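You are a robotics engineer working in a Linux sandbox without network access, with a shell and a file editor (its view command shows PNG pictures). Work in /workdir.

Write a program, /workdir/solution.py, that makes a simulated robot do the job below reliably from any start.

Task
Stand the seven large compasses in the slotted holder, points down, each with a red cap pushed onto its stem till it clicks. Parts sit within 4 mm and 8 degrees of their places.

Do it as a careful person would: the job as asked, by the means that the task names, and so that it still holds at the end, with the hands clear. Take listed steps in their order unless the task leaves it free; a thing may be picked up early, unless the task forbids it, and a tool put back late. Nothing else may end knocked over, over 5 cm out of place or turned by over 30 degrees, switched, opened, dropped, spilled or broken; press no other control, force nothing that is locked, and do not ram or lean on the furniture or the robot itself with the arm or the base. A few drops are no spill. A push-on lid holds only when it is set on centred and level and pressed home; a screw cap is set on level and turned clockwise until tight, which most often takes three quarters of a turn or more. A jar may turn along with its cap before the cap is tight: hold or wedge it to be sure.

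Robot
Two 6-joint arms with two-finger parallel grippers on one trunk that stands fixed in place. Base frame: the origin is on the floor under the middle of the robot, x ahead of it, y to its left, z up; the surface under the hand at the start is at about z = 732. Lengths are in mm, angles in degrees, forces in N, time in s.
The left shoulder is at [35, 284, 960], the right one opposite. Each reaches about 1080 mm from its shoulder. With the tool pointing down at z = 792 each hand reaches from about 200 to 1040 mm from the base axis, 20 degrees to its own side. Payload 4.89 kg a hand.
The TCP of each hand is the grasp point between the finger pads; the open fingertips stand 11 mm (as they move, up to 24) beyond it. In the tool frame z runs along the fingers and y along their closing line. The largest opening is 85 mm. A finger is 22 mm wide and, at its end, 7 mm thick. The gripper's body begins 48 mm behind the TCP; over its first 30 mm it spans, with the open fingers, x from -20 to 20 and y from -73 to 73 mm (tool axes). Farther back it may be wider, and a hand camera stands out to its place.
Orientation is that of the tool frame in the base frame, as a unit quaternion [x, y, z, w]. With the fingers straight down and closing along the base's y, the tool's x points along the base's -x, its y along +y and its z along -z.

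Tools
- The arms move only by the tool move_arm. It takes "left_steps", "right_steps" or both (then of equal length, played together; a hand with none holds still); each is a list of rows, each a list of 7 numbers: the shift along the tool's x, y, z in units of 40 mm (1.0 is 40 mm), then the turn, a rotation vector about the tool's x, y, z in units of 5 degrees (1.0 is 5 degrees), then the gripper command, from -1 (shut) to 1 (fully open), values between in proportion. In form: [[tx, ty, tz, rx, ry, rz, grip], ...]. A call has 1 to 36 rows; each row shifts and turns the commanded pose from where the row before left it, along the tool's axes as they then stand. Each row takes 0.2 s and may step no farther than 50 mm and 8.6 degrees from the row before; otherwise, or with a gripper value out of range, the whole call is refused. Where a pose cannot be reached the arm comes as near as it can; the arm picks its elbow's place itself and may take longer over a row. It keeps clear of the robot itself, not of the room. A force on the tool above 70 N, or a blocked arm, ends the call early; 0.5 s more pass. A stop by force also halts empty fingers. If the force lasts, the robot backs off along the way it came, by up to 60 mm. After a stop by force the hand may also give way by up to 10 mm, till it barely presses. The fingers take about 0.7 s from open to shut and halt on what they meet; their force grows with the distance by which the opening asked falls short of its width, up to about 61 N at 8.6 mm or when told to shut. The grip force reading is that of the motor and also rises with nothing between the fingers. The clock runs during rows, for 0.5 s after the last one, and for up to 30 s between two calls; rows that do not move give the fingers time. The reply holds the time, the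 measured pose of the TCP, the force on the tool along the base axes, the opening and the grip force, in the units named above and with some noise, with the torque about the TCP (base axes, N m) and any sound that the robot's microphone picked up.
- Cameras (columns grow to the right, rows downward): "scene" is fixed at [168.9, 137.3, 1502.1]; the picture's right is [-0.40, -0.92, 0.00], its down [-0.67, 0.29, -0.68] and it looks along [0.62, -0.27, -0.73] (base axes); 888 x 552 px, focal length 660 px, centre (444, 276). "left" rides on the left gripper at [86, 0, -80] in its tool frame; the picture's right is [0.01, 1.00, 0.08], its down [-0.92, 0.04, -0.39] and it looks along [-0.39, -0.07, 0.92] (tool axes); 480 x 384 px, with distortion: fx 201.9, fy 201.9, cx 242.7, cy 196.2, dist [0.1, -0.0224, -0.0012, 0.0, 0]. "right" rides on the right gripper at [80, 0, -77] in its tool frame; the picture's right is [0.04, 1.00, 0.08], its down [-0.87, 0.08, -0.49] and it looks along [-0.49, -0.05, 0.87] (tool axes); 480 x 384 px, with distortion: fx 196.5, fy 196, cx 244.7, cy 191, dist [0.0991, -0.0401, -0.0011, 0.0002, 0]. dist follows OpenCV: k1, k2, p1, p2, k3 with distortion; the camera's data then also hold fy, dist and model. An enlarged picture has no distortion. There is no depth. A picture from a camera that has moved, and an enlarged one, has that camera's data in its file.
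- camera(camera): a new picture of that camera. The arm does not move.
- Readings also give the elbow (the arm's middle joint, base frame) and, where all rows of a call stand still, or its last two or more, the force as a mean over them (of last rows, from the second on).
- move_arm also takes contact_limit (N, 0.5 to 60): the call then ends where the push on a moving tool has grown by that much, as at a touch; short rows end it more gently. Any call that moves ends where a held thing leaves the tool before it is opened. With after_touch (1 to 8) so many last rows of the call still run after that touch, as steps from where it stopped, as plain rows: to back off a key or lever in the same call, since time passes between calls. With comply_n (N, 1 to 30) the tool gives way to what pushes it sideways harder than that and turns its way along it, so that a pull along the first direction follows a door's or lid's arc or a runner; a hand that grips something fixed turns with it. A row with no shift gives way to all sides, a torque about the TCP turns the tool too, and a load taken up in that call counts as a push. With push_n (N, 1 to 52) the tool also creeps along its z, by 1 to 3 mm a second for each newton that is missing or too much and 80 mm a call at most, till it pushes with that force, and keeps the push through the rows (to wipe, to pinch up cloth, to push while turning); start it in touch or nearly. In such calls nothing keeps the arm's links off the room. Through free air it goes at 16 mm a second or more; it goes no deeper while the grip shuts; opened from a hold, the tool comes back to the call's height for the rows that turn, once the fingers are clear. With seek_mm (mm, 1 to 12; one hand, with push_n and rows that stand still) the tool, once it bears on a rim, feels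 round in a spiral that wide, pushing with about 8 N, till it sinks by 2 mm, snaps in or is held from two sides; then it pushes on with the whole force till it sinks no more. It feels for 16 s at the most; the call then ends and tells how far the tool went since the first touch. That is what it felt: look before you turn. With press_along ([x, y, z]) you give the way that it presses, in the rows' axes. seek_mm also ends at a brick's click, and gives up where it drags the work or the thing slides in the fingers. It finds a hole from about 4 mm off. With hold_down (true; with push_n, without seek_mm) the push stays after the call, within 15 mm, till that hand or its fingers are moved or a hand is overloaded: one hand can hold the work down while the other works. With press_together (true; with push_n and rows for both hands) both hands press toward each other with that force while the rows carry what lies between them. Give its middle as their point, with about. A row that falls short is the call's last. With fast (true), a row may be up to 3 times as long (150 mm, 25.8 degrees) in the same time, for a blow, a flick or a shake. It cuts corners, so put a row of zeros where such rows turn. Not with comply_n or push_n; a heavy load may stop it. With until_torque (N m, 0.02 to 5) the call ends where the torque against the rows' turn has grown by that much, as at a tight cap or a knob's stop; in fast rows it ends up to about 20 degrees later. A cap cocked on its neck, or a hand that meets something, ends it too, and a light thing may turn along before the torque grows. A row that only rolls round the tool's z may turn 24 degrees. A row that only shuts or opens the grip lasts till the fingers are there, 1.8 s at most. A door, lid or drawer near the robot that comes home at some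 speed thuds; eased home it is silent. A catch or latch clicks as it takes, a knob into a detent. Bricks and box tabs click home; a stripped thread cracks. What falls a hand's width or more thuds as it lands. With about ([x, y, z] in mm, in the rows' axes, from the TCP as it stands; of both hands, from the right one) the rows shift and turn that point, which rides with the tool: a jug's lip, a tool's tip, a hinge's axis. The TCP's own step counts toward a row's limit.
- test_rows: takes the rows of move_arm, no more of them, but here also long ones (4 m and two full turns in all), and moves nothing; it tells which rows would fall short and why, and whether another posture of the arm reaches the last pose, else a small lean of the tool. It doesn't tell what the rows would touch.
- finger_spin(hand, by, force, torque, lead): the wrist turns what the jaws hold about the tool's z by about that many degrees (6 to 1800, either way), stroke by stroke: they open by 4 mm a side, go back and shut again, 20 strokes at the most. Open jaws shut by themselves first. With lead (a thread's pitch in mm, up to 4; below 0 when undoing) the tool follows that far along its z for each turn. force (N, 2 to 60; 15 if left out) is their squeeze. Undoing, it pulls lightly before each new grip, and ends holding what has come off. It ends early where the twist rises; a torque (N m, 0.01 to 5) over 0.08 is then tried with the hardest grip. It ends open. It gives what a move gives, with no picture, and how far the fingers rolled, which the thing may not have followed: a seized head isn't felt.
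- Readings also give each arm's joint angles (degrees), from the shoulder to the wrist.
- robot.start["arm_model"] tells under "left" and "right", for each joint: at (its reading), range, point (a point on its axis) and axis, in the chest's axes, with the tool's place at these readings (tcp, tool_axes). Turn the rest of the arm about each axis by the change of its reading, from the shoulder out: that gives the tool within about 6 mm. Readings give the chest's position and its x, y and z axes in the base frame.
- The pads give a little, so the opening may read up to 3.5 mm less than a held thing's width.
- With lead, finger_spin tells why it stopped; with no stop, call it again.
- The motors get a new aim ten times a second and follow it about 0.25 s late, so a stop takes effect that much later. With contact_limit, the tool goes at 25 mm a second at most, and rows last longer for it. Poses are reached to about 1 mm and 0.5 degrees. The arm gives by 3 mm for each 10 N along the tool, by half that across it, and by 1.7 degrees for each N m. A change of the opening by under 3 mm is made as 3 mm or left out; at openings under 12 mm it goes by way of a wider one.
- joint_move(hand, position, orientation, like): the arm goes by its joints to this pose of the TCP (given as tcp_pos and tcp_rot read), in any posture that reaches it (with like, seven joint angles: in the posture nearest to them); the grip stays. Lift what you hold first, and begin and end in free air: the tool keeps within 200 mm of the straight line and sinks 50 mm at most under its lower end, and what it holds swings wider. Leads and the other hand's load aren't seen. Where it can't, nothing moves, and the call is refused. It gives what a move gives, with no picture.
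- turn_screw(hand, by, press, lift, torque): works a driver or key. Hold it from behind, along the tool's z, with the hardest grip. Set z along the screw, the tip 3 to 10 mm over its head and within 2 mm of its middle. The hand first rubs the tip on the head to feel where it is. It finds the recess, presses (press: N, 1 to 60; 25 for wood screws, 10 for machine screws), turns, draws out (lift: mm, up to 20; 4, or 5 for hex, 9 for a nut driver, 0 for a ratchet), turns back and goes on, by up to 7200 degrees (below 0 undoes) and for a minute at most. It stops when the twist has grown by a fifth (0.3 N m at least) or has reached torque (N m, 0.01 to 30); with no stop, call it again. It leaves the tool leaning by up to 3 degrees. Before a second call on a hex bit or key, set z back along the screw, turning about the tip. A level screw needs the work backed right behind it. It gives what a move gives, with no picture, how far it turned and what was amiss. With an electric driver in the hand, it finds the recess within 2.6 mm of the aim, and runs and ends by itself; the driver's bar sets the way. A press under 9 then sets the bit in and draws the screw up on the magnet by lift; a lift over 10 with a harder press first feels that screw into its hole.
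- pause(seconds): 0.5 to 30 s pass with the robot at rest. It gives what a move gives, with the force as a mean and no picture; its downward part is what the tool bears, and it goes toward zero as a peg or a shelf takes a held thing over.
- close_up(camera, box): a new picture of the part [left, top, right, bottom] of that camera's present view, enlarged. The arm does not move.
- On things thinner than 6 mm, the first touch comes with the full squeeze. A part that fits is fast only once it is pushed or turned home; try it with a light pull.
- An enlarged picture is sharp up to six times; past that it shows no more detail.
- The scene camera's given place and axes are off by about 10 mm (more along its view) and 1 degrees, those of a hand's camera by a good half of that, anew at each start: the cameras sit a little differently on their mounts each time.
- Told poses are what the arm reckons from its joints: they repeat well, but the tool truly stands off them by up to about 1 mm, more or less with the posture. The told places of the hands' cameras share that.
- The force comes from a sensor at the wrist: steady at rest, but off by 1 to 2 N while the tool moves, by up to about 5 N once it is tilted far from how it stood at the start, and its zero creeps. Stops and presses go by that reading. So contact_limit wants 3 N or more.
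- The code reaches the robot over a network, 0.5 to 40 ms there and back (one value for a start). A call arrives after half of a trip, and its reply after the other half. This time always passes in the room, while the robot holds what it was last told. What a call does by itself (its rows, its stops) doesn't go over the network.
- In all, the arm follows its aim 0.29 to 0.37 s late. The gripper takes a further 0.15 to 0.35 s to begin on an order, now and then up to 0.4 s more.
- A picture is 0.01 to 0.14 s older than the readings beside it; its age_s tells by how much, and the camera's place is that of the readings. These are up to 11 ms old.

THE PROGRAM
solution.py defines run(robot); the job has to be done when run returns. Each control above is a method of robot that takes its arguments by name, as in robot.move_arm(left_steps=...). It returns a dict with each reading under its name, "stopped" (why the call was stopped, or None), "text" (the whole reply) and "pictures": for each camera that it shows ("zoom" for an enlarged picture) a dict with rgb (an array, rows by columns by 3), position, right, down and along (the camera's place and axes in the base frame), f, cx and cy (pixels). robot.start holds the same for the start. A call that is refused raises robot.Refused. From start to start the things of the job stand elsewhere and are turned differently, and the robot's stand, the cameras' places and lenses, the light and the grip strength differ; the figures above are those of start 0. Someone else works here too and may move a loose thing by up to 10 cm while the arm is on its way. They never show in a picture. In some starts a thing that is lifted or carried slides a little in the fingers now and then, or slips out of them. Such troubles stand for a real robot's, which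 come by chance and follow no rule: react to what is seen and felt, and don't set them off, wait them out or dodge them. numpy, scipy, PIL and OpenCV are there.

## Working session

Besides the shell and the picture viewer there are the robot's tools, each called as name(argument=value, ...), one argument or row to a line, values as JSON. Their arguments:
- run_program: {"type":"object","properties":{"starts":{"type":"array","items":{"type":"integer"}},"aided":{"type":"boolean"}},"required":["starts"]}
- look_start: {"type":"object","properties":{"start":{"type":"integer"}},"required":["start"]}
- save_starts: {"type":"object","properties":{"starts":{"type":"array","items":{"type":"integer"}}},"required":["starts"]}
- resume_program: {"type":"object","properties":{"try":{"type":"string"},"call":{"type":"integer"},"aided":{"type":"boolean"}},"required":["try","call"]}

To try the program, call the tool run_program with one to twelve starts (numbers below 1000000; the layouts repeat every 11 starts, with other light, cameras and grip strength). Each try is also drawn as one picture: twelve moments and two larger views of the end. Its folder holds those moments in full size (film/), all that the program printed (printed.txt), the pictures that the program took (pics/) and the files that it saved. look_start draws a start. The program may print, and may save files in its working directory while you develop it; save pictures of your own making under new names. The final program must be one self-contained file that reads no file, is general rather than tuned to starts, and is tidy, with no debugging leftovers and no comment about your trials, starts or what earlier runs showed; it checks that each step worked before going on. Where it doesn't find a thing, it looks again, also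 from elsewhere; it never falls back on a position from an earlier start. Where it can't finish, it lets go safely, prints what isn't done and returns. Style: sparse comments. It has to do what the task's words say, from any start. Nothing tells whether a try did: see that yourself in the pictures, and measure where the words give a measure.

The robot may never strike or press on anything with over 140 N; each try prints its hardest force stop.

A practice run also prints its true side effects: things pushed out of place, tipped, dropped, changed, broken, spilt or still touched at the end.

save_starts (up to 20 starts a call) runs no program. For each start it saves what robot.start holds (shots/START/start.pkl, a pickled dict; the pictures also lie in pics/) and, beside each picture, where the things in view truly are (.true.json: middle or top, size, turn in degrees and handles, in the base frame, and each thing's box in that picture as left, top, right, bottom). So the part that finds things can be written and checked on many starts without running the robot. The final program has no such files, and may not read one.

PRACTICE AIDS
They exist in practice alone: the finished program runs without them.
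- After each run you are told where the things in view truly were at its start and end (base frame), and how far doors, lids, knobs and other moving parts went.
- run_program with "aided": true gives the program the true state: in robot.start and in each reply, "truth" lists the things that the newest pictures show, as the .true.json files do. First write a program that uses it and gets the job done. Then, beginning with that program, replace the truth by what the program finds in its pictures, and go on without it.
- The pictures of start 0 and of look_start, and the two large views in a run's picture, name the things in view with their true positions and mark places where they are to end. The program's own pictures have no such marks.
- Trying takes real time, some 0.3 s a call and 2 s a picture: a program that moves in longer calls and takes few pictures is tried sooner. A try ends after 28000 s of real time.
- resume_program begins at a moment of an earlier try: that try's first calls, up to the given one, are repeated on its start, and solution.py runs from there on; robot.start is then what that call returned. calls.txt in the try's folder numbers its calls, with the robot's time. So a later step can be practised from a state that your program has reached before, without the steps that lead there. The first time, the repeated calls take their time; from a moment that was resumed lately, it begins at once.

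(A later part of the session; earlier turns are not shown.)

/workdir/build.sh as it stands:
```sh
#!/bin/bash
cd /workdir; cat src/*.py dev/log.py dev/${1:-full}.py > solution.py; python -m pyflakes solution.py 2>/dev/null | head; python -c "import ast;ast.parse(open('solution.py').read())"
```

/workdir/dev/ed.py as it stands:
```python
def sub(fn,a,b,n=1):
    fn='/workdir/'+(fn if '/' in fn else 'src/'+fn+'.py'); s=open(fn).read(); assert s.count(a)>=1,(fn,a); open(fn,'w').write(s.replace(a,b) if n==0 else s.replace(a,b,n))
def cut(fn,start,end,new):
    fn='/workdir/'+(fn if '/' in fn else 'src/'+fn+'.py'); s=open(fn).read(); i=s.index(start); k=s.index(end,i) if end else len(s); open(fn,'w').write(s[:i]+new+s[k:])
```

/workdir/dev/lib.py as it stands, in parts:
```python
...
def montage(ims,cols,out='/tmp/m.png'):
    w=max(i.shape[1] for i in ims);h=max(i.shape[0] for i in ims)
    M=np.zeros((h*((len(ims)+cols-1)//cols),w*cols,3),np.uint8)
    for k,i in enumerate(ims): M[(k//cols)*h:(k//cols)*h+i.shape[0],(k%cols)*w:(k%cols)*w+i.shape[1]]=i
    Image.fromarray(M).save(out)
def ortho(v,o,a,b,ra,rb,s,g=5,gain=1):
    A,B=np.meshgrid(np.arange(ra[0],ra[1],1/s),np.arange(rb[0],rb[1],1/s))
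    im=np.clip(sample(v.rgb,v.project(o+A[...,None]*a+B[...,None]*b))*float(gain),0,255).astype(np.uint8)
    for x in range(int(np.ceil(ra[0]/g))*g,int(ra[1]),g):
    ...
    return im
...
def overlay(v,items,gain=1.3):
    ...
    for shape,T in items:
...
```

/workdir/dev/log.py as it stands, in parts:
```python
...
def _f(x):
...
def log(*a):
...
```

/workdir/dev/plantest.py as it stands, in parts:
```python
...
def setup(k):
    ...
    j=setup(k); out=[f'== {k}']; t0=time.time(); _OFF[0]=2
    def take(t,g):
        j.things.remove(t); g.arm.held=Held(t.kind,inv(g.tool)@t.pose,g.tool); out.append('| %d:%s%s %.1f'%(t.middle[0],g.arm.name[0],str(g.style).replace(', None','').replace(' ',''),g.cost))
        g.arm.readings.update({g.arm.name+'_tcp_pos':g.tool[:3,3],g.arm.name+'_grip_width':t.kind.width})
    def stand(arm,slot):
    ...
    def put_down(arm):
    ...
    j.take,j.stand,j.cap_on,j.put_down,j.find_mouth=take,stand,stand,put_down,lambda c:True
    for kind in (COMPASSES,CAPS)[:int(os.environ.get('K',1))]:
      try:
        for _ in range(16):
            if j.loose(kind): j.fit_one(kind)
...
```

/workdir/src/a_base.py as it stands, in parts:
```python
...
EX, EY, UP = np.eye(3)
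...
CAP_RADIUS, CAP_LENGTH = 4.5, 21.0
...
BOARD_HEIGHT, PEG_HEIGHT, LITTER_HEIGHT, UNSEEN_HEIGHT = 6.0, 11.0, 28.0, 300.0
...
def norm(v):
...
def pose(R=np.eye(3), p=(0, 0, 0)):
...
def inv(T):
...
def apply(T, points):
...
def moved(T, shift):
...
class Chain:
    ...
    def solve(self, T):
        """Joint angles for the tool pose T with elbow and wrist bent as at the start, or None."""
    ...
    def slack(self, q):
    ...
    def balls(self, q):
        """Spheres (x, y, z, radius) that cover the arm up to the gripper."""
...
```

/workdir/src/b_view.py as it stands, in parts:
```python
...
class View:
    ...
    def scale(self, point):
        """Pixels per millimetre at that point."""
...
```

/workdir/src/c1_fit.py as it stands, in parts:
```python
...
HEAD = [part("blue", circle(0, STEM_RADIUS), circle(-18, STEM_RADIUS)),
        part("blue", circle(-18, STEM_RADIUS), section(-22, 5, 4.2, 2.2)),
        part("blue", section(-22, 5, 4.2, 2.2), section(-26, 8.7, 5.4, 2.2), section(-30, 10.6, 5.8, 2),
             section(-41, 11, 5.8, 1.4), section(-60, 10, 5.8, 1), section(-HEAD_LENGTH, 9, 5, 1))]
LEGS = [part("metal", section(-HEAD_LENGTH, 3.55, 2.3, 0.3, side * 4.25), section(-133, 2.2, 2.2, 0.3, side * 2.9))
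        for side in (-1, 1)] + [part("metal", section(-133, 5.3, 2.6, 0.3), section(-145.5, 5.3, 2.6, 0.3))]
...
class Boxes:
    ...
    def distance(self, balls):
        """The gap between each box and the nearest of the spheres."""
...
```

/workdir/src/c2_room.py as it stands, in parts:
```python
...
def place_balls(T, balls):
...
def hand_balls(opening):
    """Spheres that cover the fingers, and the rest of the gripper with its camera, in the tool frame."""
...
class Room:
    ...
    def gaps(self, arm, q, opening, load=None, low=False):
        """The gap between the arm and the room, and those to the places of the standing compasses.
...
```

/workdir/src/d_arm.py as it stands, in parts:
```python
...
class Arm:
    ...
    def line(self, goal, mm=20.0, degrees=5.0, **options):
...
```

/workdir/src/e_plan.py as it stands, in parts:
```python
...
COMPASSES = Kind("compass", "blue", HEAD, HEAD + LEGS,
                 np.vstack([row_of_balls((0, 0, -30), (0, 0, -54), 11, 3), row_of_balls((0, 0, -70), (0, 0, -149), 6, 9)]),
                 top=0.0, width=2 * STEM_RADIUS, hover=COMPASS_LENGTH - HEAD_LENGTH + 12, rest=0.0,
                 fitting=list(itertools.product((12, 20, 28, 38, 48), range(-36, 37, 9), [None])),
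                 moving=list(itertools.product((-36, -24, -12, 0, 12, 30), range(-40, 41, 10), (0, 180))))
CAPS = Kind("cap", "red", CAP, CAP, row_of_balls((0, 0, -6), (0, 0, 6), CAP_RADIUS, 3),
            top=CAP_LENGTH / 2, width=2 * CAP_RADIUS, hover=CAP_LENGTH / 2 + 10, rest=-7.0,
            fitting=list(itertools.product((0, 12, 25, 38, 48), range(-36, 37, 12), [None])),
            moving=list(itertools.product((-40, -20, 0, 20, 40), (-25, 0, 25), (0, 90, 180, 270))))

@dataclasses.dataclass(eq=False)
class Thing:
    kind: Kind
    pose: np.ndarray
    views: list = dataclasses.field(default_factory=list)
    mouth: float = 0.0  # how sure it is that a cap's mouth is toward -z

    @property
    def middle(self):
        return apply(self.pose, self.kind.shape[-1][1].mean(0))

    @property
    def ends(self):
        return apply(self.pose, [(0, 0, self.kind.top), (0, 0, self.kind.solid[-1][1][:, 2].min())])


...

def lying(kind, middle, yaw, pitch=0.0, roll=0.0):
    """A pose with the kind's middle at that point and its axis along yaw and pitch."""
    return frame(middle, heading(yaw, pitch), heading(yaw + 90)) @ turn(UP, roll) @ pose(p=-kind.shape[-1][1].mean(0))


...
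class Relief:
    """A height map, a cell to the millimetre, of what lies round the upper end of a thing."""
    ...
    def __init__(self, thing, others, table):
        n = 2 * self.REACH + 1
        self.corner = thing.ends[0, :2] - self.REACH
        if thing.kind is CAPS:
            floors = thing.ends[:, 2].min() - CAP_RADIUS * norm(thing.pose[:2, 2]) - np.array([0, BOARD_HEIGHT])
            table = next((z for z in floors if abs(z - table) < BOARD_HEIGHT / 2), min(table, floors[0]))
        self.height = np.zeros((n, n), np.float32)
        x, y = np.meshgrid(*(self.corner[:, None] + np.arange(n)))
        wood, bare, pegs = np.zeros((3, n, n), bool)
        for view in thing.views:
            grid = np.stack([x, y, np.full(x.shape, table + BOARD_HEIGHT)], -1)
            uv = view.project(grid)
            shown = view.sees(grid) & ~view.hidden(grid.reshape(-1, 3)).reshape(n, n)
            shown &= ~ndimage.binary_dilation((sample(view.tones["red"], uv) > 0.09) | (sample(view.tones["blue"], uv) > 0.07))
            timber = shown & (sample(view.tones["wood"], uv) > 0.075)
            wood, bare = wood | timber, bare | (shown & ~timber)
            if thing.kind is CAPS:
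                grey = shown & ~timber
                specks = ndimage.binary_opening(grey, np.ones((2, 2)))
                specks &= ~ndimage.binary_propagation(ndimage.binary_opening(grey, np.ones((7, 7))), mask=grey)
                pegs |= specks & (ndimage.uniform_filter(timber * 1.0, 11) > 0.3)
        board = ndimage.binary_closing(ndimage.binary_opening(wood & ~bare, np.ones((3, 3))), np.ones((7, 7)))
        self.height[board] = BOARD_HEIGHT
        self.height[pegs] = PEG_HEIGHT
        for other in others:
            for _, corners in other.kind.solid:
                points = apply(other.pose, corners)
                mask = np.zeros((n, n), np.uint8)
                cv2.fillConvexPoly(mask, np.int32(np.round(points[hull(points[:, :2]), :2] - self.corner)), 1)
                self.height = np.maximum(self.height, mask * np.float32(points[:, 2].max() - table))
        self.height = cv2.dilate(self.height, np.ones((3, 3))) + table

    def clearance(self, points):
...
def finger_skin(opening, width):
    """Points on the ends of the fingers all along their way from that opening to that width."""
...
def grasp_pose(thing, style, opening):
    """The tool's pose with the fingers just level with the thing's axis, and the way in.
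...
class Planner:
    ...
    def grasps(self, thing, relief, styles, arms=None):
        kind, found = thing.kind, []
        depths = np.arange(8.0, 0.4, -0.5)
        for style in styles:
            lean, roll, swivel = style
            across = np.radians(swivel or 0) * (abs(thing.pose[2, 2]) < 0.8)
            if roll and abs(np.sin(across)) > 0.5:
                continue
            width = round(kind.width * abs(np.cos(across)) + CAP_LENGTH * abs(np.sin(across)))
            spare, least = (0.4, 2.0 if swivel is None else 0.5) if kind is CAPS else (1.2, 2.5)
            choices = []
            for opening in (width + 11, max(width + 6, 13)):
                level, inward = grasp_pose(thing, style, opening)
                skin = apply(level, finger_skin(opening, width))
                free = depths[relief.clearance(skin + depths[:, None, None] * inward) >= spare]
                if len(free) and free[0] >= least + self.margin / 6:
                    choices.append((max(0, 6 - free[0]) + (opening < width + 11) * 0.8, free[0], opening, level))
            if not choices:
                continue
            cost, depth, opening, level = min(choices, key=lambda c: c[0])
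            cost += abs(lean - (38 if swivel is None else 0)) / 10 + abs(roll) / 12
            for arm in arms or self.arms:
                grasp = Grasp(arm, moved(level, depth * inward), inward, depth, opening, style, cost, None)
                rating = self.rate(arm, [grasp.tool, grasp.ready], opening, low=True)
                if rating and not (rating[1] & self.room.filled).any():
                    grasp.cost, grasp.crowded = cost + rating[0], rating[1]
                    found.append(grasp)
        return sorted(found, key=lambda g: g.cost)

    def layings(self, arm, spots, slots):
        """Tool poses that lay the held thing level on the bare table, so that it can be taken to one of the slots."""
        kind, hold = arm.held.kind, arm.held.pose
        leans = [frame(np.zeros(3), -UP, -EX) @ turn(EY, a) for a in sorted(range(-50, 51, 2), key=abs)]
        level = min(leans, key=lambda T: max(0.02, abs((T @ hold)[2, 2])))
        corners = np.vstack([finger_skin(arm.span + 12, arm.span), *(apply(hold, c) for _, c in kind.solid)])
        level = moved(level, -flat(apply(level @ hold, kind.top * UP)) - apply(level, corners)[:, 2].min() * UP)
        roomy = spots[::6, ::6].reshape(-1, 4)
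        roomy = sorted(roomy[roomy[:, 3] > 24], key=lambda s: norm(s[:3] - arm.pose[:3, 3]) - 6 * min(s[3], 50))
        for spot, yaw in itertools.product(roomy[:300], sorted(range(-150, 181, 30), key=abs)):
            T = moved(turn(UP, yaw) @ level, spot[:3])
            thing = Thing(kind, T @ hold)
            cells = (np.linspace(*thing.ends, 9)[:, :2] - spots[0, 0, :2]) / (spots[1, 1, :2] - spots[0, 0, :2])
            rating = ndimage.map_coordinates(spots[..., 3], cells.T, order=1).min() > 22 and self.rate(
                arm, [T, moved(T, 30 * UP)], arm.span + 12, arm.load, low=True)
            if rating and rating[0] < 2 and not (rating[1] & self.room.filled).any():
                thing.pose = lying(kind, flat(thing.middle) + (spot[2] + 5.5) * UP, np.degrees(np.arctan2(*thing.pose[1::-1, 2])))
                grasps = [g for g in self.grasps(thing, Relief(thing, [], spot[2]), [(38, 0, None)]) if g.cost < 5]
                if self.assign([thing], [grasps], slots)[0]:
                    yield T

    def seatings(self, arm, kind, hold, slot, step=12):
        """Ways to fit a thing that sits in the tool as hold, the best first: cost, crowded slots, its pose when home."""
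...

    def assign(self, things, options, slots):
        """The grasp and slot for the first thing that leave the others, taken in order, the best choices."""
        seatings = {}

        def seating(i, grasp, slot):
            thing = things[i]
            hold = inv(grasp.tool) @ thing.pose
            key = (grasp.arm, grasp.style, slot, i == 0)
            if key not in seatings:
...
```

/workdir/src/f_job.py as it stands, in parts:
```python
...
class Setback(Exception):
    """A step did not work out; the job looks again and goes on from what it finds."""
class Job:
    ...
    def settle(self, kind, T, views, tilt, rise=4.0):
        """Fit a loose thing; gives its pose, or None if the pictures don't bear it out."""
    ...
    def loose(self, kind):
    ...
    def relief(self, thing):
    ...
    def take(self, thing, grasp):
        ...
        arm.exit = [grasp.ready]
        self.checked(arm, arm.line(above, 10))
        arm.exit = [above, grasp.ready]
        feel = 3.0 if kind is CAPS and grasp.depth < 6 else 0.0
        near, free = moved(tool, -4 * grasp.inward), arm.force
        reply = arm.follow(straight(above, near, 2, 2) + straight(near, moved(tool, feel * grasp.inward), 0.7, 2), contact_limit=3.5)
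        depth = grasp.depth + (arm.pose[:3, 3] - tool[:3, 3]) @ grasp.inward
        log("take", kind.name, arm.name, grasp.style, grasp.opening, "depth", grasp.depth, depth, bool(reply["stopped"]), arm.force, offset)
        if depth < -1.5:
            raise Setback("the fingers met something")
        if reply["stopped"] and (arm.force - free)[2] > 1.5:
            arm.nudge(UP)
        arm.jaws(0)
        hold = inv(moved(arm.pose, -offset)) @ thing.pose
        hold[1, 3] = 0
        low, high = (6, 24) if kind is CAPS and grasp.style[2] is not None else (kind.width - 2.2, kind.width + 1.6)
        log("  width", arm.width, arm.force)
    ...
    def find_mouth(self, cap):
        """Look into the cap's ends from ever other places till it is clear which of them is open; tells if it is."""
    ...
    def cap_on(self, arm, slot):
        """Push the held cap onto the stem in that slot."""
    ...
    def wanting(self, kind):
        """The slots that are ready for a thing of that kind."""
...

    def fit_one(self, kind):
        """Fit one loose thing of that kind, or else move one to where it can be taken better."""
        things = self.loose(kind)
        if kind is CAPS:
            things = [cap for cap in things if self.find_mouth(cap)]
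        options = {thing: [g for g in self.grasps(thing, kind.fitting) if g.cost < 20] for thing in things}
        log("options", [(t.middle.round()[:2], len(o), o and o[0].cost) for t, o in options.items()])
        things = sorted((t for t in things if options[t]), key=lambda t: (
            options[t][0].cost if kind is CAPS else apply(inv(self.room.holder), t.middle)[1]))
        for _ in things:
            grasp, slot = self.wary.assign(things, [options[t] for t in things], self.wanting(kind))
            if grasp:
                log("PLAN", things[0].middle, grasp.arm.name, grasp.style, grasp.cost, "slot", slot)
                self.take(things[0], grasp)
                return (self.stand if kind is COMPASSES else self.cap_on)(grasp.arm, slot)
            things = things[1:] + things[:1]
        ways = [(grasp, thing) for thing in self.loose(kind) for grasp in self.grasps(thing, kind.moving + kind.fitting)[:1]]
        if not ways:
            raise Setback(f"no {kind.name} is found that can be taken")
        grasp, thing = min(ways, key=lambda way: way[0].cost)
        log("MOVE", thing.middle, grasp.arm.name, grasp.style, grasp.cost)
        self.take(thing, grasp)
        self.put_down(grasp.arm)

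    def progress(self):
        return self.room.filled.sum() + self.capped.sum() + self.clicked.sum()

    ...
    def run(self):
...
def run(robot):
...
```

```bash
cd /workdir && cat > /tmp/t1.py <<'E'
__name__='x'
exec(open('/workdir/dev/plantest.py').read())
def why(arm,T,opening,load=None,low=True):
    q=arm.chain.solve(T)
    if q is None: return 'IK'
    links=arm.chain.balls(q); fingers,body=(place_balls(T,b) for b in hand_balls(opening))
    whole=np.vstack([links+[0,0,0,8],body,fingers]); high=whole[:-len(fingers)]
    return 'lit%d sol%d sl%d'%((high[:,2]-high[:,3])[12:].min()-j.room.table-j.room.litter, j.room.solid.distance(whole[3:]).min(),arm.chain.slack(q))
ims=[]
for k in (2,4,5,7):
    j=setup(k); t=max(j.loose(COMPASSES),key=lambda t:t.middle[0]); j.things=[t]; r=j.relief(t)
    print(k,t.middle, apply(inv(j.room.holder),t.ends[0]), t.pose[:3,2],t.pose[2,0].round(2))
    ims.append(overlay(t.views[-1],[(HEAD+LEGS,t.pose)])[:384,:480])
    for lean in (-24,-12,0,12):
        o=[]
        for roll in (-20,-25,-30,-40):
            level,inw=grasp_pose(t,(lean,roll,0),13); d=np.arange(8,-5,-.5)
            free=d[r.clearance(apply(level,finger_skin(13,4))+d[:,None,None]*inw)>=1.2]
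            o.append('%d: d%s %s'%(roll,free[:1],why(j.arms[0],moved(level,5*inw),13)))
        print('  ',lean,' | '.join(o))
montage(ims,4)
E
python /tmp/t1.py
```

```text
2 [1013.4   -94.67  755.15] [259.31  27.94 -89.06] [-0.08 -1.   -0.01] 0.0
   -24 -20: d[5.5] IK | -25: d[4.5] IK | -30: d[3.5] IK | -40: d[1.5] lit-7 sol-6 sl2
   -12 -20: d[5.5] IK | -25: d[4.5] IK | -30: d[3.5] lit1 sol6 sl9 | -40: d[1.5] lit-6 sol-4 sl21
   0 -20: d[5.5] lit7 sol10 sl4 | -25: d[4.5] lit4 sol5 sl15 | -30: d[3.5] lit1 sol0 sl22 | -40: d[1.5] lit-6 sol-18 sl31
   12 -20: d[7.] lit8 sol-21 sl16 | -25: d[5.5] lit5 sol-28 sl23 | -30: d[4.] lit1 sol-35 sl29 | -40: d[2.] lit-6 sol-51 sl34
4 [1023.48 -174.61  753.19] [291.29  80.74 -93.73] [ 0.03 -1.   -0.06] -0.01
   -24 -20: d[3.5] IK | -25: d[2.5] IK | -30: d[1.] lit-3 sol18 sl10 | -40: d[-1.5] lit-11 sol-20 sl21
   -12 -20: d[2.5] lit4 sol60 sl2 | -25: d[1.5] lit1 sol44 sl14 | -30: d[0.] lit-2 sol25 sl22 | -40: d[-2.5] lit-10 sol-14 sl31
   0 -20: d[6.5] lit3 sol47 sl12 | -25: d[5.5] lit0 sol38 sl21 | -30: d[4.5] lit-3 sol27 sl28 | -40: d[2.5] lit-11 sol-12 sl34
   12 -20: d[4.5] lit3 sol6 sl16 | -25: d[3.] lit0 sol-2 sl25 | -30: d[2.] lit-3 sol-12 sl30 | -40: d[-1.] lit-11 sol-33 sl35
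5 [1064.28 -237.57  747.63] [328.02  68.09 -88.04] [ 0.07 -1.   -0.  ] -0.02
   -24 -20: d[6.5] IK | -25: d[5.5] IK | -30: d[4.5] IK | -40: d[2.5] lit-6 sol-20 sl11
   -12 -20: d[6.5] IK | -25: d[5.5] IK | -30: d[5.] lit2 sol28 sl9 | -40: d[3.] lit-5 sol-11 sl22
   0 -20: d[6.5] IK | -25: d[5.5] lit5 sol29 sl4 | -30: d[4.5] lit2 sol19 sl15 | -40: d[2.5] lit-5 sol-6 sl26
   12 -20: d[6.5] IK | -25: d[5.5] lit6 sol-11 sl6 | -30: d[4.5] lit2 sol-20 sl16 | -40: d[2.5] lit-5 sol-39 sl27
7 [1033.15 -268.6   751.48] [234.28  37.38 -87.48] [-0.43 -0.9  -0.  ] -0.03
   -24 -20: d[7.5] IK | -25: d[6.5] IK | -30: d[5.5] IK | -40: d[3.5] lit-5 sol18 sl4
   -12 -20: d[7.5] IK | -25: d[6.5] lit6 sol22 sl7 | -30: d[5.5] lit3 sol22 sl15 | -40: d[3.5] lit-4 sol6 sl24
   0 -20: d[7.] lit9 sol-2 sl18 | -25: d[6.] lit6 sol-2 sl25 | -30: d[5.5] lit2 sol-2 sl30 | -40: d[3.5] lit-4 sol-1 sl34
   12 -20: d[8.] lit10 sol-14 sl29 | -25: d[7.] lit6 sol-19 sl34 | -30: d[6.] lit3 sol-19 sl37 | -40: d[4.] lit-4 sol-20 sl37
```

View /tmp/m.png

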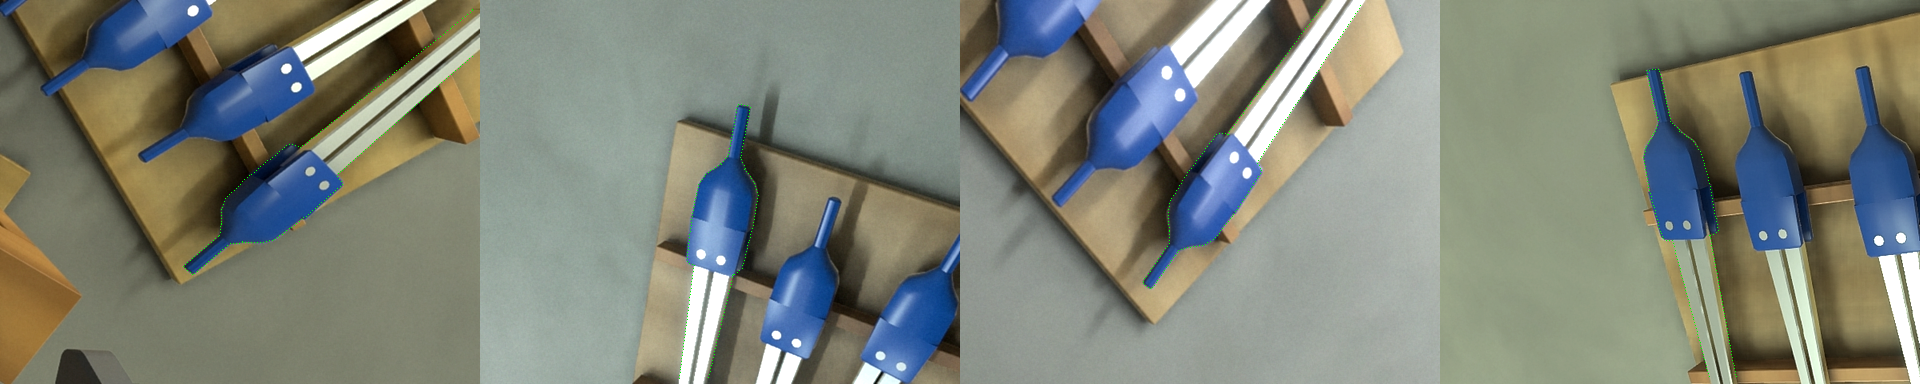

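```bash
cd /workdir && python - <<'E'
exec(open('dev/ed.py').read())
sub('e_plan','(-36, -24, -12, 0, 12, 30), range(-40, 41, 10), (0, 180)','(-36, -24, -12, -6, 0, 12, 30), range(-35, 36, 5), (0, 180)')
E
cat > /tmp/t1.py <<'E'
__name__='x'
exec(open('/workdir/dev/plantest.py').read())
for k in (2,4,5,7):
    j=setup(k); t=max(j.loose(COMPASSES),key=lambda t:t.middle[0]); j.things=[t]; r=j.relief(t)
    print(k)
    for g in j.planner.grasps(t,r,COMPASSES.moving)[:6]:
        qs=[g.arm.chain.solve(T) for T in (g.tool,g.ready)]
        print('  ',g.style,round(g.cost,1),g.depth,np.flatnonzero(g.crowded),_f([j.room.gaps(g.arm,q,13,low=True)[0] for q in qs]),_f([g.arm.chain.slack(q) for q in qs]))
E
python /tmp/t1.py
```

```text
2
   (-6, 25, 180) 7.0 4.0 [3 4 5] [6.37 19.75] [17.70 25.92]
   (0, -25, 0) 7.0 4.0 [3 4 5] [5.55 14.67] [15.86 23.82]
   (0, 20, 180) 7.2 8.0 [4 5] [0.64 3.69] [8.47 16.27]
   (-6, 20, 180) 7.7 5.0 [4 5] [12.20 21.49] [7.71 16.37]
   (0, -20, 0) 8.1 5.0 [] [10.48 16.68] [4.76 13.48]
   (0, -30, 0) 8.4 3.0 [3 4 5 6] [0.65 12.30] [23.12 31.29]
4
   (0, 20, 180) 4.1 6.0 [5 6] [14.04 40.96] [14.12 21.23]
   (0, -20, 0) 4.6 6.0 [5 6] [14.05 53.10] [12.48 19.91]
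   (0, -25, 0) 4.7 5.0 [4 5 6] [11.67 48.27] [21.75 29.29]
   (0, 25, 180) 4.8 5.0 [4 5 6] [11.66 34.99] [23.02 30.37]
   (12, 25, 180) 6.3 6.0 [4 5 6] [11.39 50.68] [15.97 23.80]
   (0, -30, 0) 6.5 4.0 [4 5 6] [8.99 37.36] [28.44 36.43]
5
   (0, -30, 0) 6.5 4.0 [5 6] [14.98 39.87] [15.37 26.17]
   (0, 30, 180) 6.5 4.5 [5 6] [8.69 29.03] [15.92 26.60]
   (0, 25, 180) 7.1 5.5 [5 6] [17.20 37.64] [5.22 17.24]
   (-6, 30, 180) 7.3 4.0 [5 6] [10.89 28.80] [16.01 26.74]
   (0, -35, 0) 7.6 3.0 [4 5 6] [10.82 30.26] [22.42 33.11]
   (-6, -30, 0) 7.6 4.0 [4 5 6] [15.45 53.41] [13.24 24.39]
7
   (-6, -25, 0) 4.6 6.0 [4 5] [10.29 40.15] [17.42 23.19]
   (-6, -30, 0) 5.8 5.0 [3 4 5] [10.91 41.30] [23.64 29.90]
   (-12, -30, 0) 6.6 5.0 [3 4 5] [15.14 49.12] [15.67 22.04]
   (-6, -20, 0) 6.7 7.0 [] [9.82 39.88] [8.51 14.04]
   (0, -15, 0) 6.8 8.0 [] [0.41 30.60] [8.67 13.43]
   (-12, -25, 0) 7.2 6.0 [4 5] [17.81 48.08] [7.25 13.59]
```

```bash
cd /workdir && python - <<'E'
exec(open('dev/ed.py').read())
cut('e_plan','    def assign',None,'''    def fittings(self, thing, grasps, slots):
        """The steps that take the thing straight to one of the slots."""
        steps = []
        for slot in slots:
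            found = []
            for grasp in grasps:
                if not any(s.cost <= grasp.cost + 1 and s.crowded <= indices(grasp.crowded) for s in found):
                    found += [Step(thing, grasp, slot, grasp.cost + cost, indices(grasp.crowded | crowded), True) for cost, crowded, _
                              in self.seatings(grasp.arm, thing.kind, inv(grasp.tool) @ thing.pose, slot, 24)[:1]]
            steps += found
        return steps


def first_step(steps):
    """The step that, with those that can still follow it, gets the most things to their slots at the least cost."""
    table = {}
    for step in sorted(steps, key=lambda s: s.cost):
        table.setdefault((step.thing, step.slot), []).append(step)

    @functools.lru_cache(None)
    def best(left, used):
        choices = [(1000 * len(left), None)]
        for (thing, slot), rows in table.items():
            step = thing in left and slot not in used and next((s for s in rows if not s.crowded & used), None)
            if step:
                choices.append((step.cost * (1 + len(left) / 100) + best(left - {thing}, used | {slot})[0], step))
        return min(choices, key=lambda c: c[0])

    return best(frozenset(step.thing for step in steps), frozenset())[1]
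''')
sub('e_plan','if self.assign([thing], [grasps], slots)[0]:','if any(self.fittings(thing, grasps, [slot]) for slot in slots):')
sub('e_plan','''def lying(kind''','''@dataclasses.dataclass(eq=False)
class Step:
    thing: Thing
    grasp: Grasp
    slot: int
    cost: float
    crowded: frozenset  # slots that have to be empty still
    direct: bool  # else the thing is first laid on the table and taken anew


def indices(mask):
    return frozenset(np.flatnonzero(mask))


def lying(kind''')
cut('f_job','    def fit_one','    def progress','''    def steps(self, thing):
        """The ways to fit the thing; if there is no straight one, those by way of a better place on the table."""
        kind, slots = thing.kind, self.wanting(thing.kind)
        grasps = self.grasps(thing, kind.fitting) if kind is COMPASSES or self.find_mouth(thing) else []
        return self.wary.fittings(thing, [g for g in grasps[:24] if g.cost < 20], slots) or [
            Step(thing, grasp, slot, grasp.cost + 10, indices(grasp.crowded), False)
            for grasp in self.grasps(thing, kind.moving + kind.fitting)[:40] for slot in slots]

    def fit_one(self, kind):
        step = first_step([step for thing in self.loose(kind) for step in self.steps(thing)])
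        if step is None:
            raise Setback(f"no {kind.name} is found that can be taken")
        arm = step.grasp.arm
        log("PLAN" if step.direct else "MOVE", step.thing.middle, arm.name, step.grasp.style, step.grasp.cost, step.cost, "slot", step.slot)
        self.take(step.thing, step.grasp)
        if not step.direct:
            self.put_down(arm)
        elif kind is COMPASSES:
            self.stand(arm, step.slot)
        else:
            self.cap_on(arm, step.slot)

''')
E
for k in 0 1 2 3 4 5 6 7 8 9 10; do echo $k; done | K=2 xargs -P 2 -n 1 python dev/plantest.py
```

```text
== 1 | 762:l(28,0) 1.0 s3 0.0 | 776:l(20,0) 1.8 s4 0.0 | 763:l(20,0) 1.8 s5 0.0 | 731:l(20,-9) 4.2 s6 0.0 | 762:l(12,0) 4.0 s2 1.5 | 760:l(12,0) 4.5 s0 1.4 | 763:l(12,0) 4.5 s1 1.4 
   | 689:l(38,0) 2.1 s0 0.0 | 664:l(38,0) 2.7 s1 0.0 | 668:r(38,0) 2.8 s2 0.0 | 751:l(38,0) 2.8 s3 0.0 | 790:r(38,0) 3.4 s4 0.0 | 828:r(-20,0,90) 4.0 LAY 590,-29,89 (5s) | 589:r(38,0) 2.5 s5 0.0 
  STUCK no cap is found that can be taken [[773 -244 728]] 
   t 34
== 0 | 768:r(38,0) 0.5 s4 0.0 | 986:r(28,-9) 2.5 s6 2.4 | 725:r(38,0) 1.4 s5 0.0 | 811:r(28,0) 1.0 s0 0.8 | 850:r(28,0) 1.0 s1 1.0 | 943:r(28,0) 1.3 s2 1.2 | 894:r(28,0) 1.8 s3 1.4 
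   | 776:r(38,0) 2.5 s0 0.0 | 575:r(38,0) 2.6 s1 0.0 | 661:r(38,0) 2.6 s2 0.0 | 450:r(38,0) 2.7 s3 0.0 | 432:r(38,0) 2.7 s4 0.0 | 754:r(38,12) 3.6 s5 0.0 | 514:l(-20,0,180) 4.0 LAY 499,-209,149 (5s) | 509:r(38,0) 2.5 s6 0.0 
   t 38
== 3 | 925:r(20,-27) 6.9 s3 2.0 | 783:r(28,-27) 4.5 s2 0.3 | 829:r(28,0) 2.5 s1 2.4 | 968:r(28,0) 3.1 s0 2.4 | 881:r(28,-9) 4.3 s4 2.4 | 1057:r(20,-18) 3.9 s6 3.6 | 1011:r(28,-9) 4.7 s5 2.4 
   | 559:r(38,0) 2.0 s0 0.0 | 615:r(38,0) 2.0 s1 0.0 | 697:r(38,0) 2.4 s2 0.0 | 632:r(38,0) 2.5 s3 0.0 | 696:r(38,0) 2.5 s4 0.0 | 540:r(0,0,0) 3.5 LAY 440,-360,0 (4s) | 429:r(38,0) 2.5 s5 0.0 
  STUCK no cap is found that can be taken [[863 -383 745]] 
   t 32
== 2 | 774:l(20,0) 1.8 s0 0.0 | 815:l(20,-9) 3.5 s2 0.0 | 854:l(20,-18) 5.0 s1 0.0 | 1013:r(-6,25,180) 7.0 LAY 769,149,-179 (5s) | 809:r(38,0) 3.1 s3 0.0 | 890:r(-6,-5,0) 1.4 LAY 740,180,0 (5s) | 700:l(38,0) 3.4 s4 0.0 | 925:r(-12,-15,0) 2.8 LAY 740,180,0 (5s) | 700:l(38,0) 3.5 s5 0.0 | 973:r(0,-15,0) 5.0 
  STUCK no laying [] 
   | 589:r(38,0) 2.7 s0 0.0 | 510:l(38,0) 2.8 s5 0.0 | 616:r(38,0) 2.8 s1 0.0 | 522:r(38,0) 2.8 s2 0.0 | 648:r(38,0) 2.8 s3 0.0 | 698:r(48,0) 4.5 s4 0.0 | 702:r(-20,0,90) 5.4 LAY 529,-89,90 (5s) | 530:l(25,0) 3.3 s6 0.0 
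   t 83
== 4 | 945:r(12,0) 4.5 s0 3.7 | 899:r(12,9) 5.4 s1 3.2 | 853:r(12,9) 5.9 s2 3.9 | 1023:r(0,20,180) 4.1 LAY 829,29,-150 (4s) | 768:r(28,0) 3.6 s6 3.8 | 864:l(38,0) 3.1 s3 0.0 | 813:l(12,-36) 9.9 s5 1.7 | 985:r(20,-9) 4.4 s4 4.1 
   | 526:l(38,0) 2.4 s0 0.0 | 612:r(38,0) 2.4 s1 0.0 | 522:r(38,0) 2.6 s2 0.0 | 693:r(38,0) 3.2 s3 0.0 | 674:l(25,0) 3.3 s4 0.0 | 628:l(40,0,180) 8.1 LAY 680,-179,60 (4s) | 674:r(38,0) 2.5 s5 0.0 
  STUCK no cap is found that can be taken [[532 -97.00 743]] 
   t 48
== 6 | 916:r(20,9) 5.9 s1 0.2 | 977:r(12,-9) 5.2 s0 4.5 | 758:r(-6,0,0) 0.8 LAY 740,29,-59 (5s) | 719:r(38,0) 3.1 s2 0.0 | 794:r(-12,0,0) 1.2 LAY 800,29,-59 (5s) | 779:r(38,0) 3.1 s3 0.0 | 880:r(-12,0,0) 2.1 LAY 800,29,-59 (5s) | 779:r(38,0) 3.1 s4 0.0 | 1019:r(0,-20,0) 2.3 LAY 800,29,-59 (5s) | 779:r(38,0) 3.1 s5 0.0 | 834:r(-12,0,0) 2.3 LAY 800,29,-59 (4s) | 779:r(38,0) 3.1 s6 1.8 
   | 565:r(38,0) 2.0 s0 0.0 | 598:l(38,0) 2.5 s1 0.0 | 665:r(38,0) 2.6 s2 0.0 | 425:r(38,0) 2.6 s3 0.0 | 598:r(38,0) 2.6 s4 0.0 | 608:r(38,0) 2.7 s5 0.0 | 694:r(-20,0,270) 4.0 LAY 740,29,-60 (5s) | 734:r(38,0) 2.5 s6 0.0 
   t 93
== 5 | 801:r(-6,0,0) 0.6 LAY 710,-150,-59 (4s) | 689:r(38,0) 3.1 s0 0.0 | 846:r(-6,0,0) 0.6 LAY 710,-150,-59 (4s) | 689:r(38,0) 3.1 s1 0.0 | 980:r(0,-10,0) 1.0 LAY 860,-30,-89 (4s) | 859:r(38,0) 3.1 s2 0.0 | 940:r(0,0,0) 1.1 LAY 860,-30,-89 (5s) | 859:r(38,0) 3.1 s3 0.0 | 1064:r(0,-30,0) 6.5 LAY 830,-30,-59 (4s) | 809:r(38,0) 3.1 s4 0.0 | 895:r(-12,0,0) 1.2 LAY 710,-150,-59 (4s) | 689:r(38,0) 3.1 s6 0.0 | 1022:r(0,-20,0) 2.3 LAY 830,-30,-59 (4s) | 809:r(38,0) 3.1 s5 0.0 
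   | 528:r(38,0) 1.2 s0 0.0 | 533:r(38,0) 2.0 s1 0.0 | 515:r(38,0) 2.0 s3 0.0 | 411:r(38,0) 2.5 s4 0.0 | 718:r(38,0) 2.8 s5 0.0 | 433:r(38,0) 3.2 s6 0.0 | 513:l(38,0) 3.5 s2 0.0 
   t 101
== 8 | 760:l(20,0) 2.3 s4 0.0 | 761:r(20,-9) 2.6 s0 0.0 | 770:r(20,-9) 2.6 s5 0.0 | 779:l(20,9) 2.8 s6 0.0 | 808:l(12,0) 2.6 s2 1.5 | 773:l(12,0) 2.6 s3 1.5 | 784:l(12,9) 3.4 s1 1.5 
   | 795:l(38,0) 2.0 s2 0.0 | 812:r(38,0) 2.0 s0 0.0 | 653:r(38,0) 2.7 s1 0.0 | 701:r(38,0) 2.7 s3 0.0 | 869:r(38,0) 3.0 s4 0.0 | 717:r(38,0) 3.4 s5 0.0 | 902:r(-20,0,0) 4.0 LAY 590,59,0 (5s) | 579:l(38,0) 2.5 s6 0.0 
   t 34
== 7 | 834:r(38,-9) 2.4 s6 0.0 | 1033:r(-6,-25,0) 4.6 LAY 799,30,150 (5s) | 916:r(20,-27) 5.7 s5 2.8 | 876:r(20,-27) 6.3 s4 3.1 | 834:r(38,0) 3.1 s3 0.0 | 958:r(12,-36) 11.0 s1 4.1 | 789:r(28,0) 1.0 s0 2.0 | 998:r(-6,-15,0) 2.7 LAY 799,30,150 (5s) | 834:r(38,0) 3.1 s2 0.0 
   | 537:l(38,0) 2.0 s0 0.0 | 444:l(38,0) 2.6 s1 0.0 | 717:r(38,0) 2.6 s3 0.0 | 617:r(38,0) 2.6 s4 0.0 | 675:r(38,0) 2.8 s5 0.0 | 712:l(25,0) 3.5 s2 0.0 | 612:r(38,0) 3.4 s6 0.0 
   t 45
== 10 | 774:r(20,9) 2.6 s2 0.3 | 942:r(28,0) 2.4 s3 0.9 | 897:r(20,9) 3.6 s1 0.3 | 811:r(20,9) 4.0 s0 0.3 | 857:r(28,0) 3.4 s4 0.9 | 985:r(28,-18) 5.4 s6 2.6 | 708:l(12,-9) 3.8 s5 0.8 
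   | 442:r(38,0) 2.7 s0 0.0 | 434:r(38,0) 2.8 s1 0.0 | 658:l(38,0) 2.8 s2 0.0 | 625:r(38,0) 3.7 s3 0.0 | 465:l(0,0,0) 2.9 LAY 500,-179,59 (4s) | 494:r(38,0) 2.5 s4 0.0 | 708:l(-20,0,90) 4.2 LAY 530,-179,59 (4s) | 524:r(38,0) 2.5 s5 0.0 
  STUCK no cap is found that can be taken [[540 -55.00 742]] 
   t 46
== 9 | 752:l(28,0) 1.5 s0 0.0 | 794:l(20,-9) 2.7 s1 0.0 | 881:l(20,-27) 7.8 s3 0.1 | 909:r(12,0,180) 2.7 LAY 709,0,-119 (6s) | 729:l(38,0) 3.1 s2 0.0 | 835:l(20,-27) 7.3 s6 0.1 | 957:r(0,0,0) 2.0 LAY 710,0,-89 (4s) | 709:l(38,0) 3.1 s4 0.0 | 993:r(0,-20,0) 2.6 LAY 710,0,-89 (5s) | 709:l(38,0) 3.1 s5 0.7 
   | 474:l(38,0) 2.7 s0 0.0 | 502:r(38,0) 2.8 s1 0.0 | 571:r(38,0) 2.8 s2 0.0 | 532:r(38,0) 2.8 s3 0.0 | 410:r(38,0) 2.8 s4 0.0 | 610:l(38,0) 2.8 s5 0.0 | 828:r(38,0) 3.0 s6 0.0 
   t 55
```

```bash
cd /workdir && cat > /tmp/t1.py <<'E'
__name__='x'
exec(open('/workdir/dev/plantest.py').read())
ims=[];ims2=[]
for k,x in ((1,773),(3,863),(4,532),(10,540),(4,628),(0,514)):
    j=setup(k); t=min(j.loose(CAPS),key=lambda t:abs(t.middle[0]-x)); j.things=j.loose(CAPS); j.room.litter=18
    _OFF[0]=2; t.pose=j.settle(CAPS,t.pose,t.views,.5)[0]; r=j.relief(t)
    print(k,t.middle,apply(inv(j.room.holder),t.middle),t.pose[:3,2],j.room.table)
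    for g in j.planner.grasps(t,r,CAPS.moving+CAPS.fitting)[:5]:
        qs=[g.arm.chain.solve(T) for T in (g.tool,g.ready)]
        print('  ',g.arm.name,g.style,round(g.cost,1),g.depth,np.flatnonzero(g.crowded),_f([j.room.gaps(g.arm,q,g.opening,low=True)[0] for q in qs]),_f([g.arm.chain.slack(q) for q in qs]))
    v=max(t.views,key=lambda v:v.scale(t.middle)); ims.append(ortho(v,t.middle,EX,EY,(-30,30),(-30,30),4,g=100,gain=1.3))
    im=np.clip((r.height-r.height.min())*20,0,255).astype(np.uint8); im=np.dstack([im]*3)
    cv2.line(im,*[tuple(np.int32(e[:2]-r.corner).tolist()) for e in t.ends],(255,0,0),3); c=np.int32(t.middle[:2]-r.corner)
    ims2.append(cv2.resize(im[c[1]-30:c[1]+30,c[0]-30:c[0]+30],None,fx=4,fy=4,interpolation=0))
montage(ims+ims2,6)
j=setup(2); t=j.loose(COMPASSES)[0]
for lean in (12,20,28,38,48):
    hold=inv(grasp_pose(t,(lean,0,None),15)[0])@t.pose
    print(lean,[[_f([s[0] for s in j.wary.seatings(a,COMPASSES,hold,s)]) for s in range(7)] for a in j.arms])
E
python /tmp/t1.py
```

```text
1 [ 772.68 -243.02  728.85] [-238.67  119.41  -98.78] [0.7  0.72 0.  ] 721.1480962927465
   right (0, 0, 0) 2.0 4.0 [] [31.71 75.71] [57.26 60.90]
   right (0, 0, 90) 2.0 4.0 [] [31.71 67.60] [57.20 60.85]
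   right (0, 0, 270) 2.0 4.0 [] [31.71 67.60] [36.06 36.06]
   right (0, 0, 180) 2.3 4.0 [] [22.19 49.48] [31.94 31.94]
   right (-20, 0, 0) 4.0 4.0 [] [31.33 73.52] [60.11 60.15]
3 [ 862.98 -382.78  744.87] [ 122.65   43.36 -100.94] [ 0.93  0.36 -0.  ] 739.3043787643417
4 [531.82 -97.09 743.38] [-202.77  193.77 -101.27] [ 0.95  0.3  -0.01] 738.1405696541063
10 [539.63 -54.88 742.72] [-165.7   208.73  -97.47] [ 0.19  0.98 -0.1 ] 733.6968308666941
   right (0, 0, 90) 1.0 5.0 [] [32.02 76.02] [51.53 52.56]
   left (0, 0, 90) 1.0 5.0 [] [32.02 76.02] [64.41 66.05]
   right (0, 0, 270) 1.0 5.0 [] [32.02 76.02] [24.16 24.16]
   left (0, 0, 270) 2.8 5.0 [] [32.02 76.02] [11.53 11.53]
   right (-20, 0, 90) 3.0 5.0 [] [31.64 73.83] [42.71 42.07]
4 [ 629.07 -256.92  747.98] [-104.11   34.82  -96.67] [-0.36 -0.83  0.42] 738.1405696541063
   right (40, 0, 180) 8.1 2.0 [] [23.90 26.04] [41.13 41.70]
   left (40, 0, 180) 8.1 2.0 [] [23.90 26.04] [35.30 35.19]
   right (12, -12, None) 8.5 3.5 [0] [5.21 15.95] [48.80 48.26]
   left (12, -12, None) 8.5 3.5 [0] [5.21 15.95] [46.25 49.56]
   right (-20, 0, 0) 8.6 2.0 [1] [3.64 8.95] [43.67 42.89]
0 [ 514.32 -122.2   741.46] [-212.75  163.63  -96.62] [0.62 0.78 0.  ] 731.56809148923
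   left (-20, 0, 180) 4.0 4.0 [] [33.51 75.70] [55.11 55.15]
   right (-20, 0, 270) 4.0 4.0 [] [33.51 47.17] [37.34 36.53]
   right (20, 0, 0) 4.0 4.0 [] [33.51 75.70] [56.24 59.29]
   left (20, 0, 0) 4.0 4.0 [] [33.51 75.70] [55.11 55.15]
   right (20, 0, 90) 4.0 4.0 [] [33.51 75.70] [47.19 49.15]
12 [['[3.77]', '[4.41]', '[5.05]', '[5.78]', '[]', '[]', '[]'], ['[1.17]', '[1.49]', '[1.75]', '[1.96]', '[2.18]', '[2.47]', '[]']]
20 [['[1.70]', '[1.99]', '[2.42]', '[2.89]', '[4.32]', '[]', '[]'], ['[0.00]', '[0.00]', '[0.23]', '[0.54]', '[0.82]', '[1.07]', '[1.37]']]
28 [['[0.38]', '[0.61]', '[0.80]', '[0.96]', '[1.10]', '[]', '[]'], ['[0.00]', '[0.00]', '[0.00]', '[0.00]', '[0.00]', '[0.00]', '[1.66]']]
38 [['[0.00]', '[0.00]', '[0.00]', '[0.00]', '[0.00]', '[]', '[]'], ['[0.00]', '[0.00]', '[0.00]', '[0.00]', '[0.00]', '[0.00]', '[]']]
48 [['[0.00]', '[0.00]', '[0.00]', '[0.00]', '[0.00]', '[]', '[]'], ['[0.00]', '[0.00]', '[0.00]', '[0.00]', '[0.00]', '[1.46]', '[]']]
```

View /tmp/m.png

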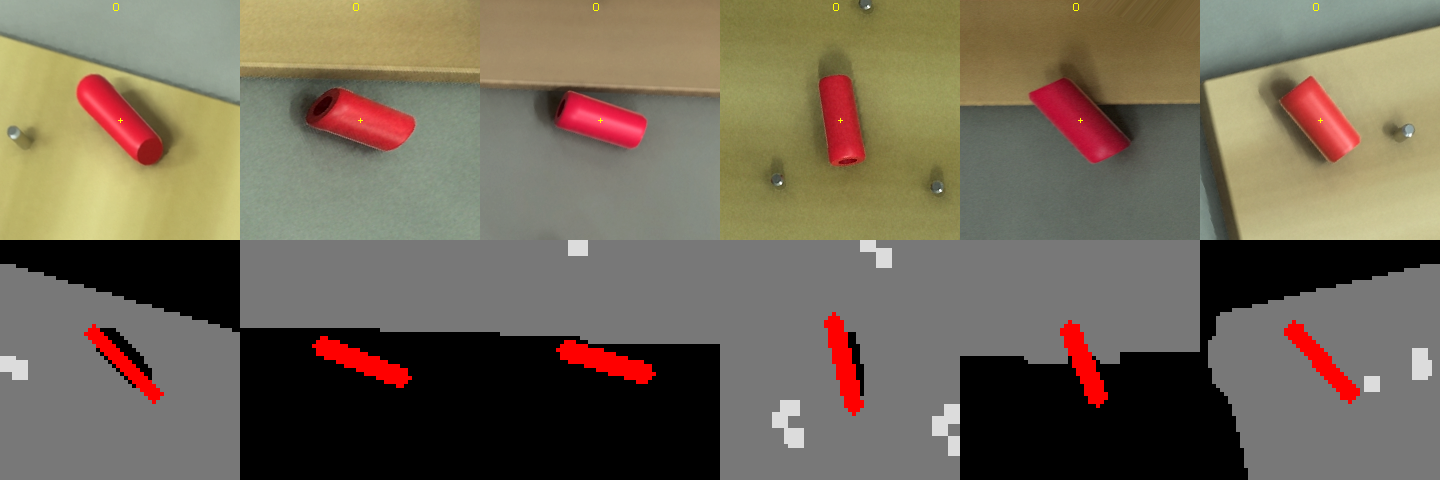

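```bash
cd /workdir && python - <<'E'
exec(open('dev/ed.py').read())
E='e_plan'
cut(E,'''        if thing.kind is CAPS:
            floors''','        self.height = np.zeros((n, n), np.float32)','')
sub(E,'''        self.height[pegs] = PEG_HEIGHT
''','''        self.height[pegs] = PEG_HEIGHT
        if thing.kind is CAPS:
            across, _, along = apply(inv(thing.pose), np.dstack([x, y, np.full(x.shape, thing.middle[2])])).transpose(2, 0, 1)
            sides = [(abs(along) < 7) & (abs(across - out) < 4) for out in (-8, 8)]
            floor = thing.ends[:, 2].min() - CAP_RADIUS * norm(thing.pose[:2, 2])
            raised = floor > table + BOARD_HEIGHT / 2 or all(board[side].sum() > 2 * bare[side].sum() for side in sides)
            table = floor - BOARD_HEIGHT * raised
''')
sub(E,'''            spare, least = (0.4, 2.0 if swivel is None else 0.5) if kind is CAPS else (1.2, 2.5)
''','''            spare, least = (0.4, 2.0 if swivel is None else 0.5 - 2.5 * abs(np.sin(across))) if kind is CAPS else (1.2, 2.5)
''')
sub(E,'np.arange(8.0, 0.4, -0.5)','np.arange(8.0, -2.1, -0.5)')
sub(E,'''                grasps = [g for g in self.grasps(thing, Relief(thing, [], spot[2]), [(38, 0, None)]) if g.cost < 5]
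                if any(self.fittings(thing, grasps, [slot]) for slot in slots):
''','''                grasps = self.grasps(thing, Relief(thing, [], spot[2]), [style for style in kind.fitting if style[1] == 0])
                if any(self.fittings(thing, [g for g in grasps if g.cost < 5], [slot]) for slot in slots):
''')
sub('f_job','if depth < -1.5:','if depth < grasp.depth - 5:')
sub('dev/plantest.py',"    def take(t,g):","    for t in j.loose(CAPS): t.pose=j.settle(CAPS,t.pose,t.views,.5)[0]\n    def take(t,g):")
sub('dev/plantest.py',"    for kind in (COMPASSES,CAPS)[:int(os.environ.get('K',1))]:\n      try:\n        for _ in range(16):","    for kind in (COMPASSES,CAPS):\n      try:\n        for _ in range(16*(kind.name in os.environ['K'])):")
E
(K=compass python dev/plantest.py 2 &  K=cap python dev/plantest.py 1 3 4 10; wait)
```

```text
== 2 | 774:l(20,0) 1.8 s0 0.0 | 815:l(20,-9) 3.5 s2 0.0 | 854:l(20,-18) 5.0 s1 0.0 | 1013:r(-6,25,180) 7.0 LAY 769,149,-179 (5s) | 809:r(38,0) 3.1 s3 0.0 | 890:r(-6,-5,0) 1.4 LAY 770,150,0 (5s) | 730:l(28,0) 3.5 s4 0.0 | 925:r(-12,-15,0) 2.8 LAY 800,150,0 (4s) | 760:l(20,0) 4.0 s5 1.0 | 973:r(0,-15,0) 5.0 LAY 710,180,0 (5s) | 670:l(28,0) 3.5 s6 2.0 
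   
   t 52
== 1 
   | 689:r(38,0) 2.0 s0 0.0 | 669:r(38,0) 2.7 s1 0.0 | 664:r(38,0) 2.7 s2 0.0 | 751:l(38,0) 2.8 s3 0.0 | 790:r(38,0) 3.2 s4 0.0 | 772:r(25,0) 4.5 s5 0.0 | 828:r(-20,0,90) 4.0 LAY 590,-29,89 (5s) | 589:r(38,0) 2.5 s6 0.0 
   t 20
== 3 
   | 558:r(38,0) 2.0 s2 0.0 | 615:r(38,0) 2.0 s3 0.0 | 697:l(38,0) 2.3 s0 0.0 | 696:r(38,0) 2.4 s4 0.0 | 632:l(38,0) 2.4 s1 0.0 | 540:r(0,0,0) 3.5 LAY 440,-360,0 (4s) | 429:r(38,0) 2.5 s5 0.0 | 862:r(-20,0,90) 11.0 LAY 740,-89,89 (4s) | 739:r(38,0) 2.5 s6 0.0 
   t 25
== 4 
   | 526:l(38,0) 2.4 s0 0.0 | 612:r(38,0) 2.4 s1 0.0 | 522:r(38,0) 2.7 s2 0.0 | 693:r(38,0) 3.2 s3 0.0 | 673:l(25,0) 3.3 s4 0.0 | 629:r(40,0,180) 8.1 LAY 679,-180,-179 (3s) | 690:l(48,0) 4.2 s5 0.4 | 531:r(-20,0,270) 9.8 LAY 439,-30,-90 (3s) | 440:r(38,0) 2.5 s6 0.0 
   t 21
== 10 
   | 434:r(38,0) 2.7 s0 0.0 | 442:r(38,0) 2.7 s1 0.0 | 658:l(38,0) 2.8 s2 0.0 | 625:r(38,0) 3.7 s3 0.0 | 539:r(0,0,90) 1.0 
  STUCK no laying [[709 -199 737] [466 -282 736]] 
   t 16
```

```bash
cd /workdir && python - <<'E'
exec(open('dev/ed.py').read())
sub('e_plan','max(0.02, abs((T @ hold)[2, 2]))','max(0.02 + 0.3 * abs(hold[1, 2]), abs((T @ hold)[2, 2]))')
E
cat > dev/sum.sh <<'E'
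#!/bin/bash
for d in $(ls -d /workdir/runs/$1_* | sort -V); do echo "== $(basename $d) $(tail -1 $d/log.txt) hooks $(grep -c 's   hook' $d/log.txt) moves $(grep -c MOVE $d/log.txt) $(cut -c1-60 $d/printed.txt | head -1)"; grep SETBACK $d/log.txt | sed 's/\[run.* \([a-z_]* [a-z_]*\)\]/[\1]/; s/SETBACK//' | cut -c1-130 | head -${2:-6}; done
E
chmod +x dev/sum.sh; ./build.sh
```

```text
(no output)
```

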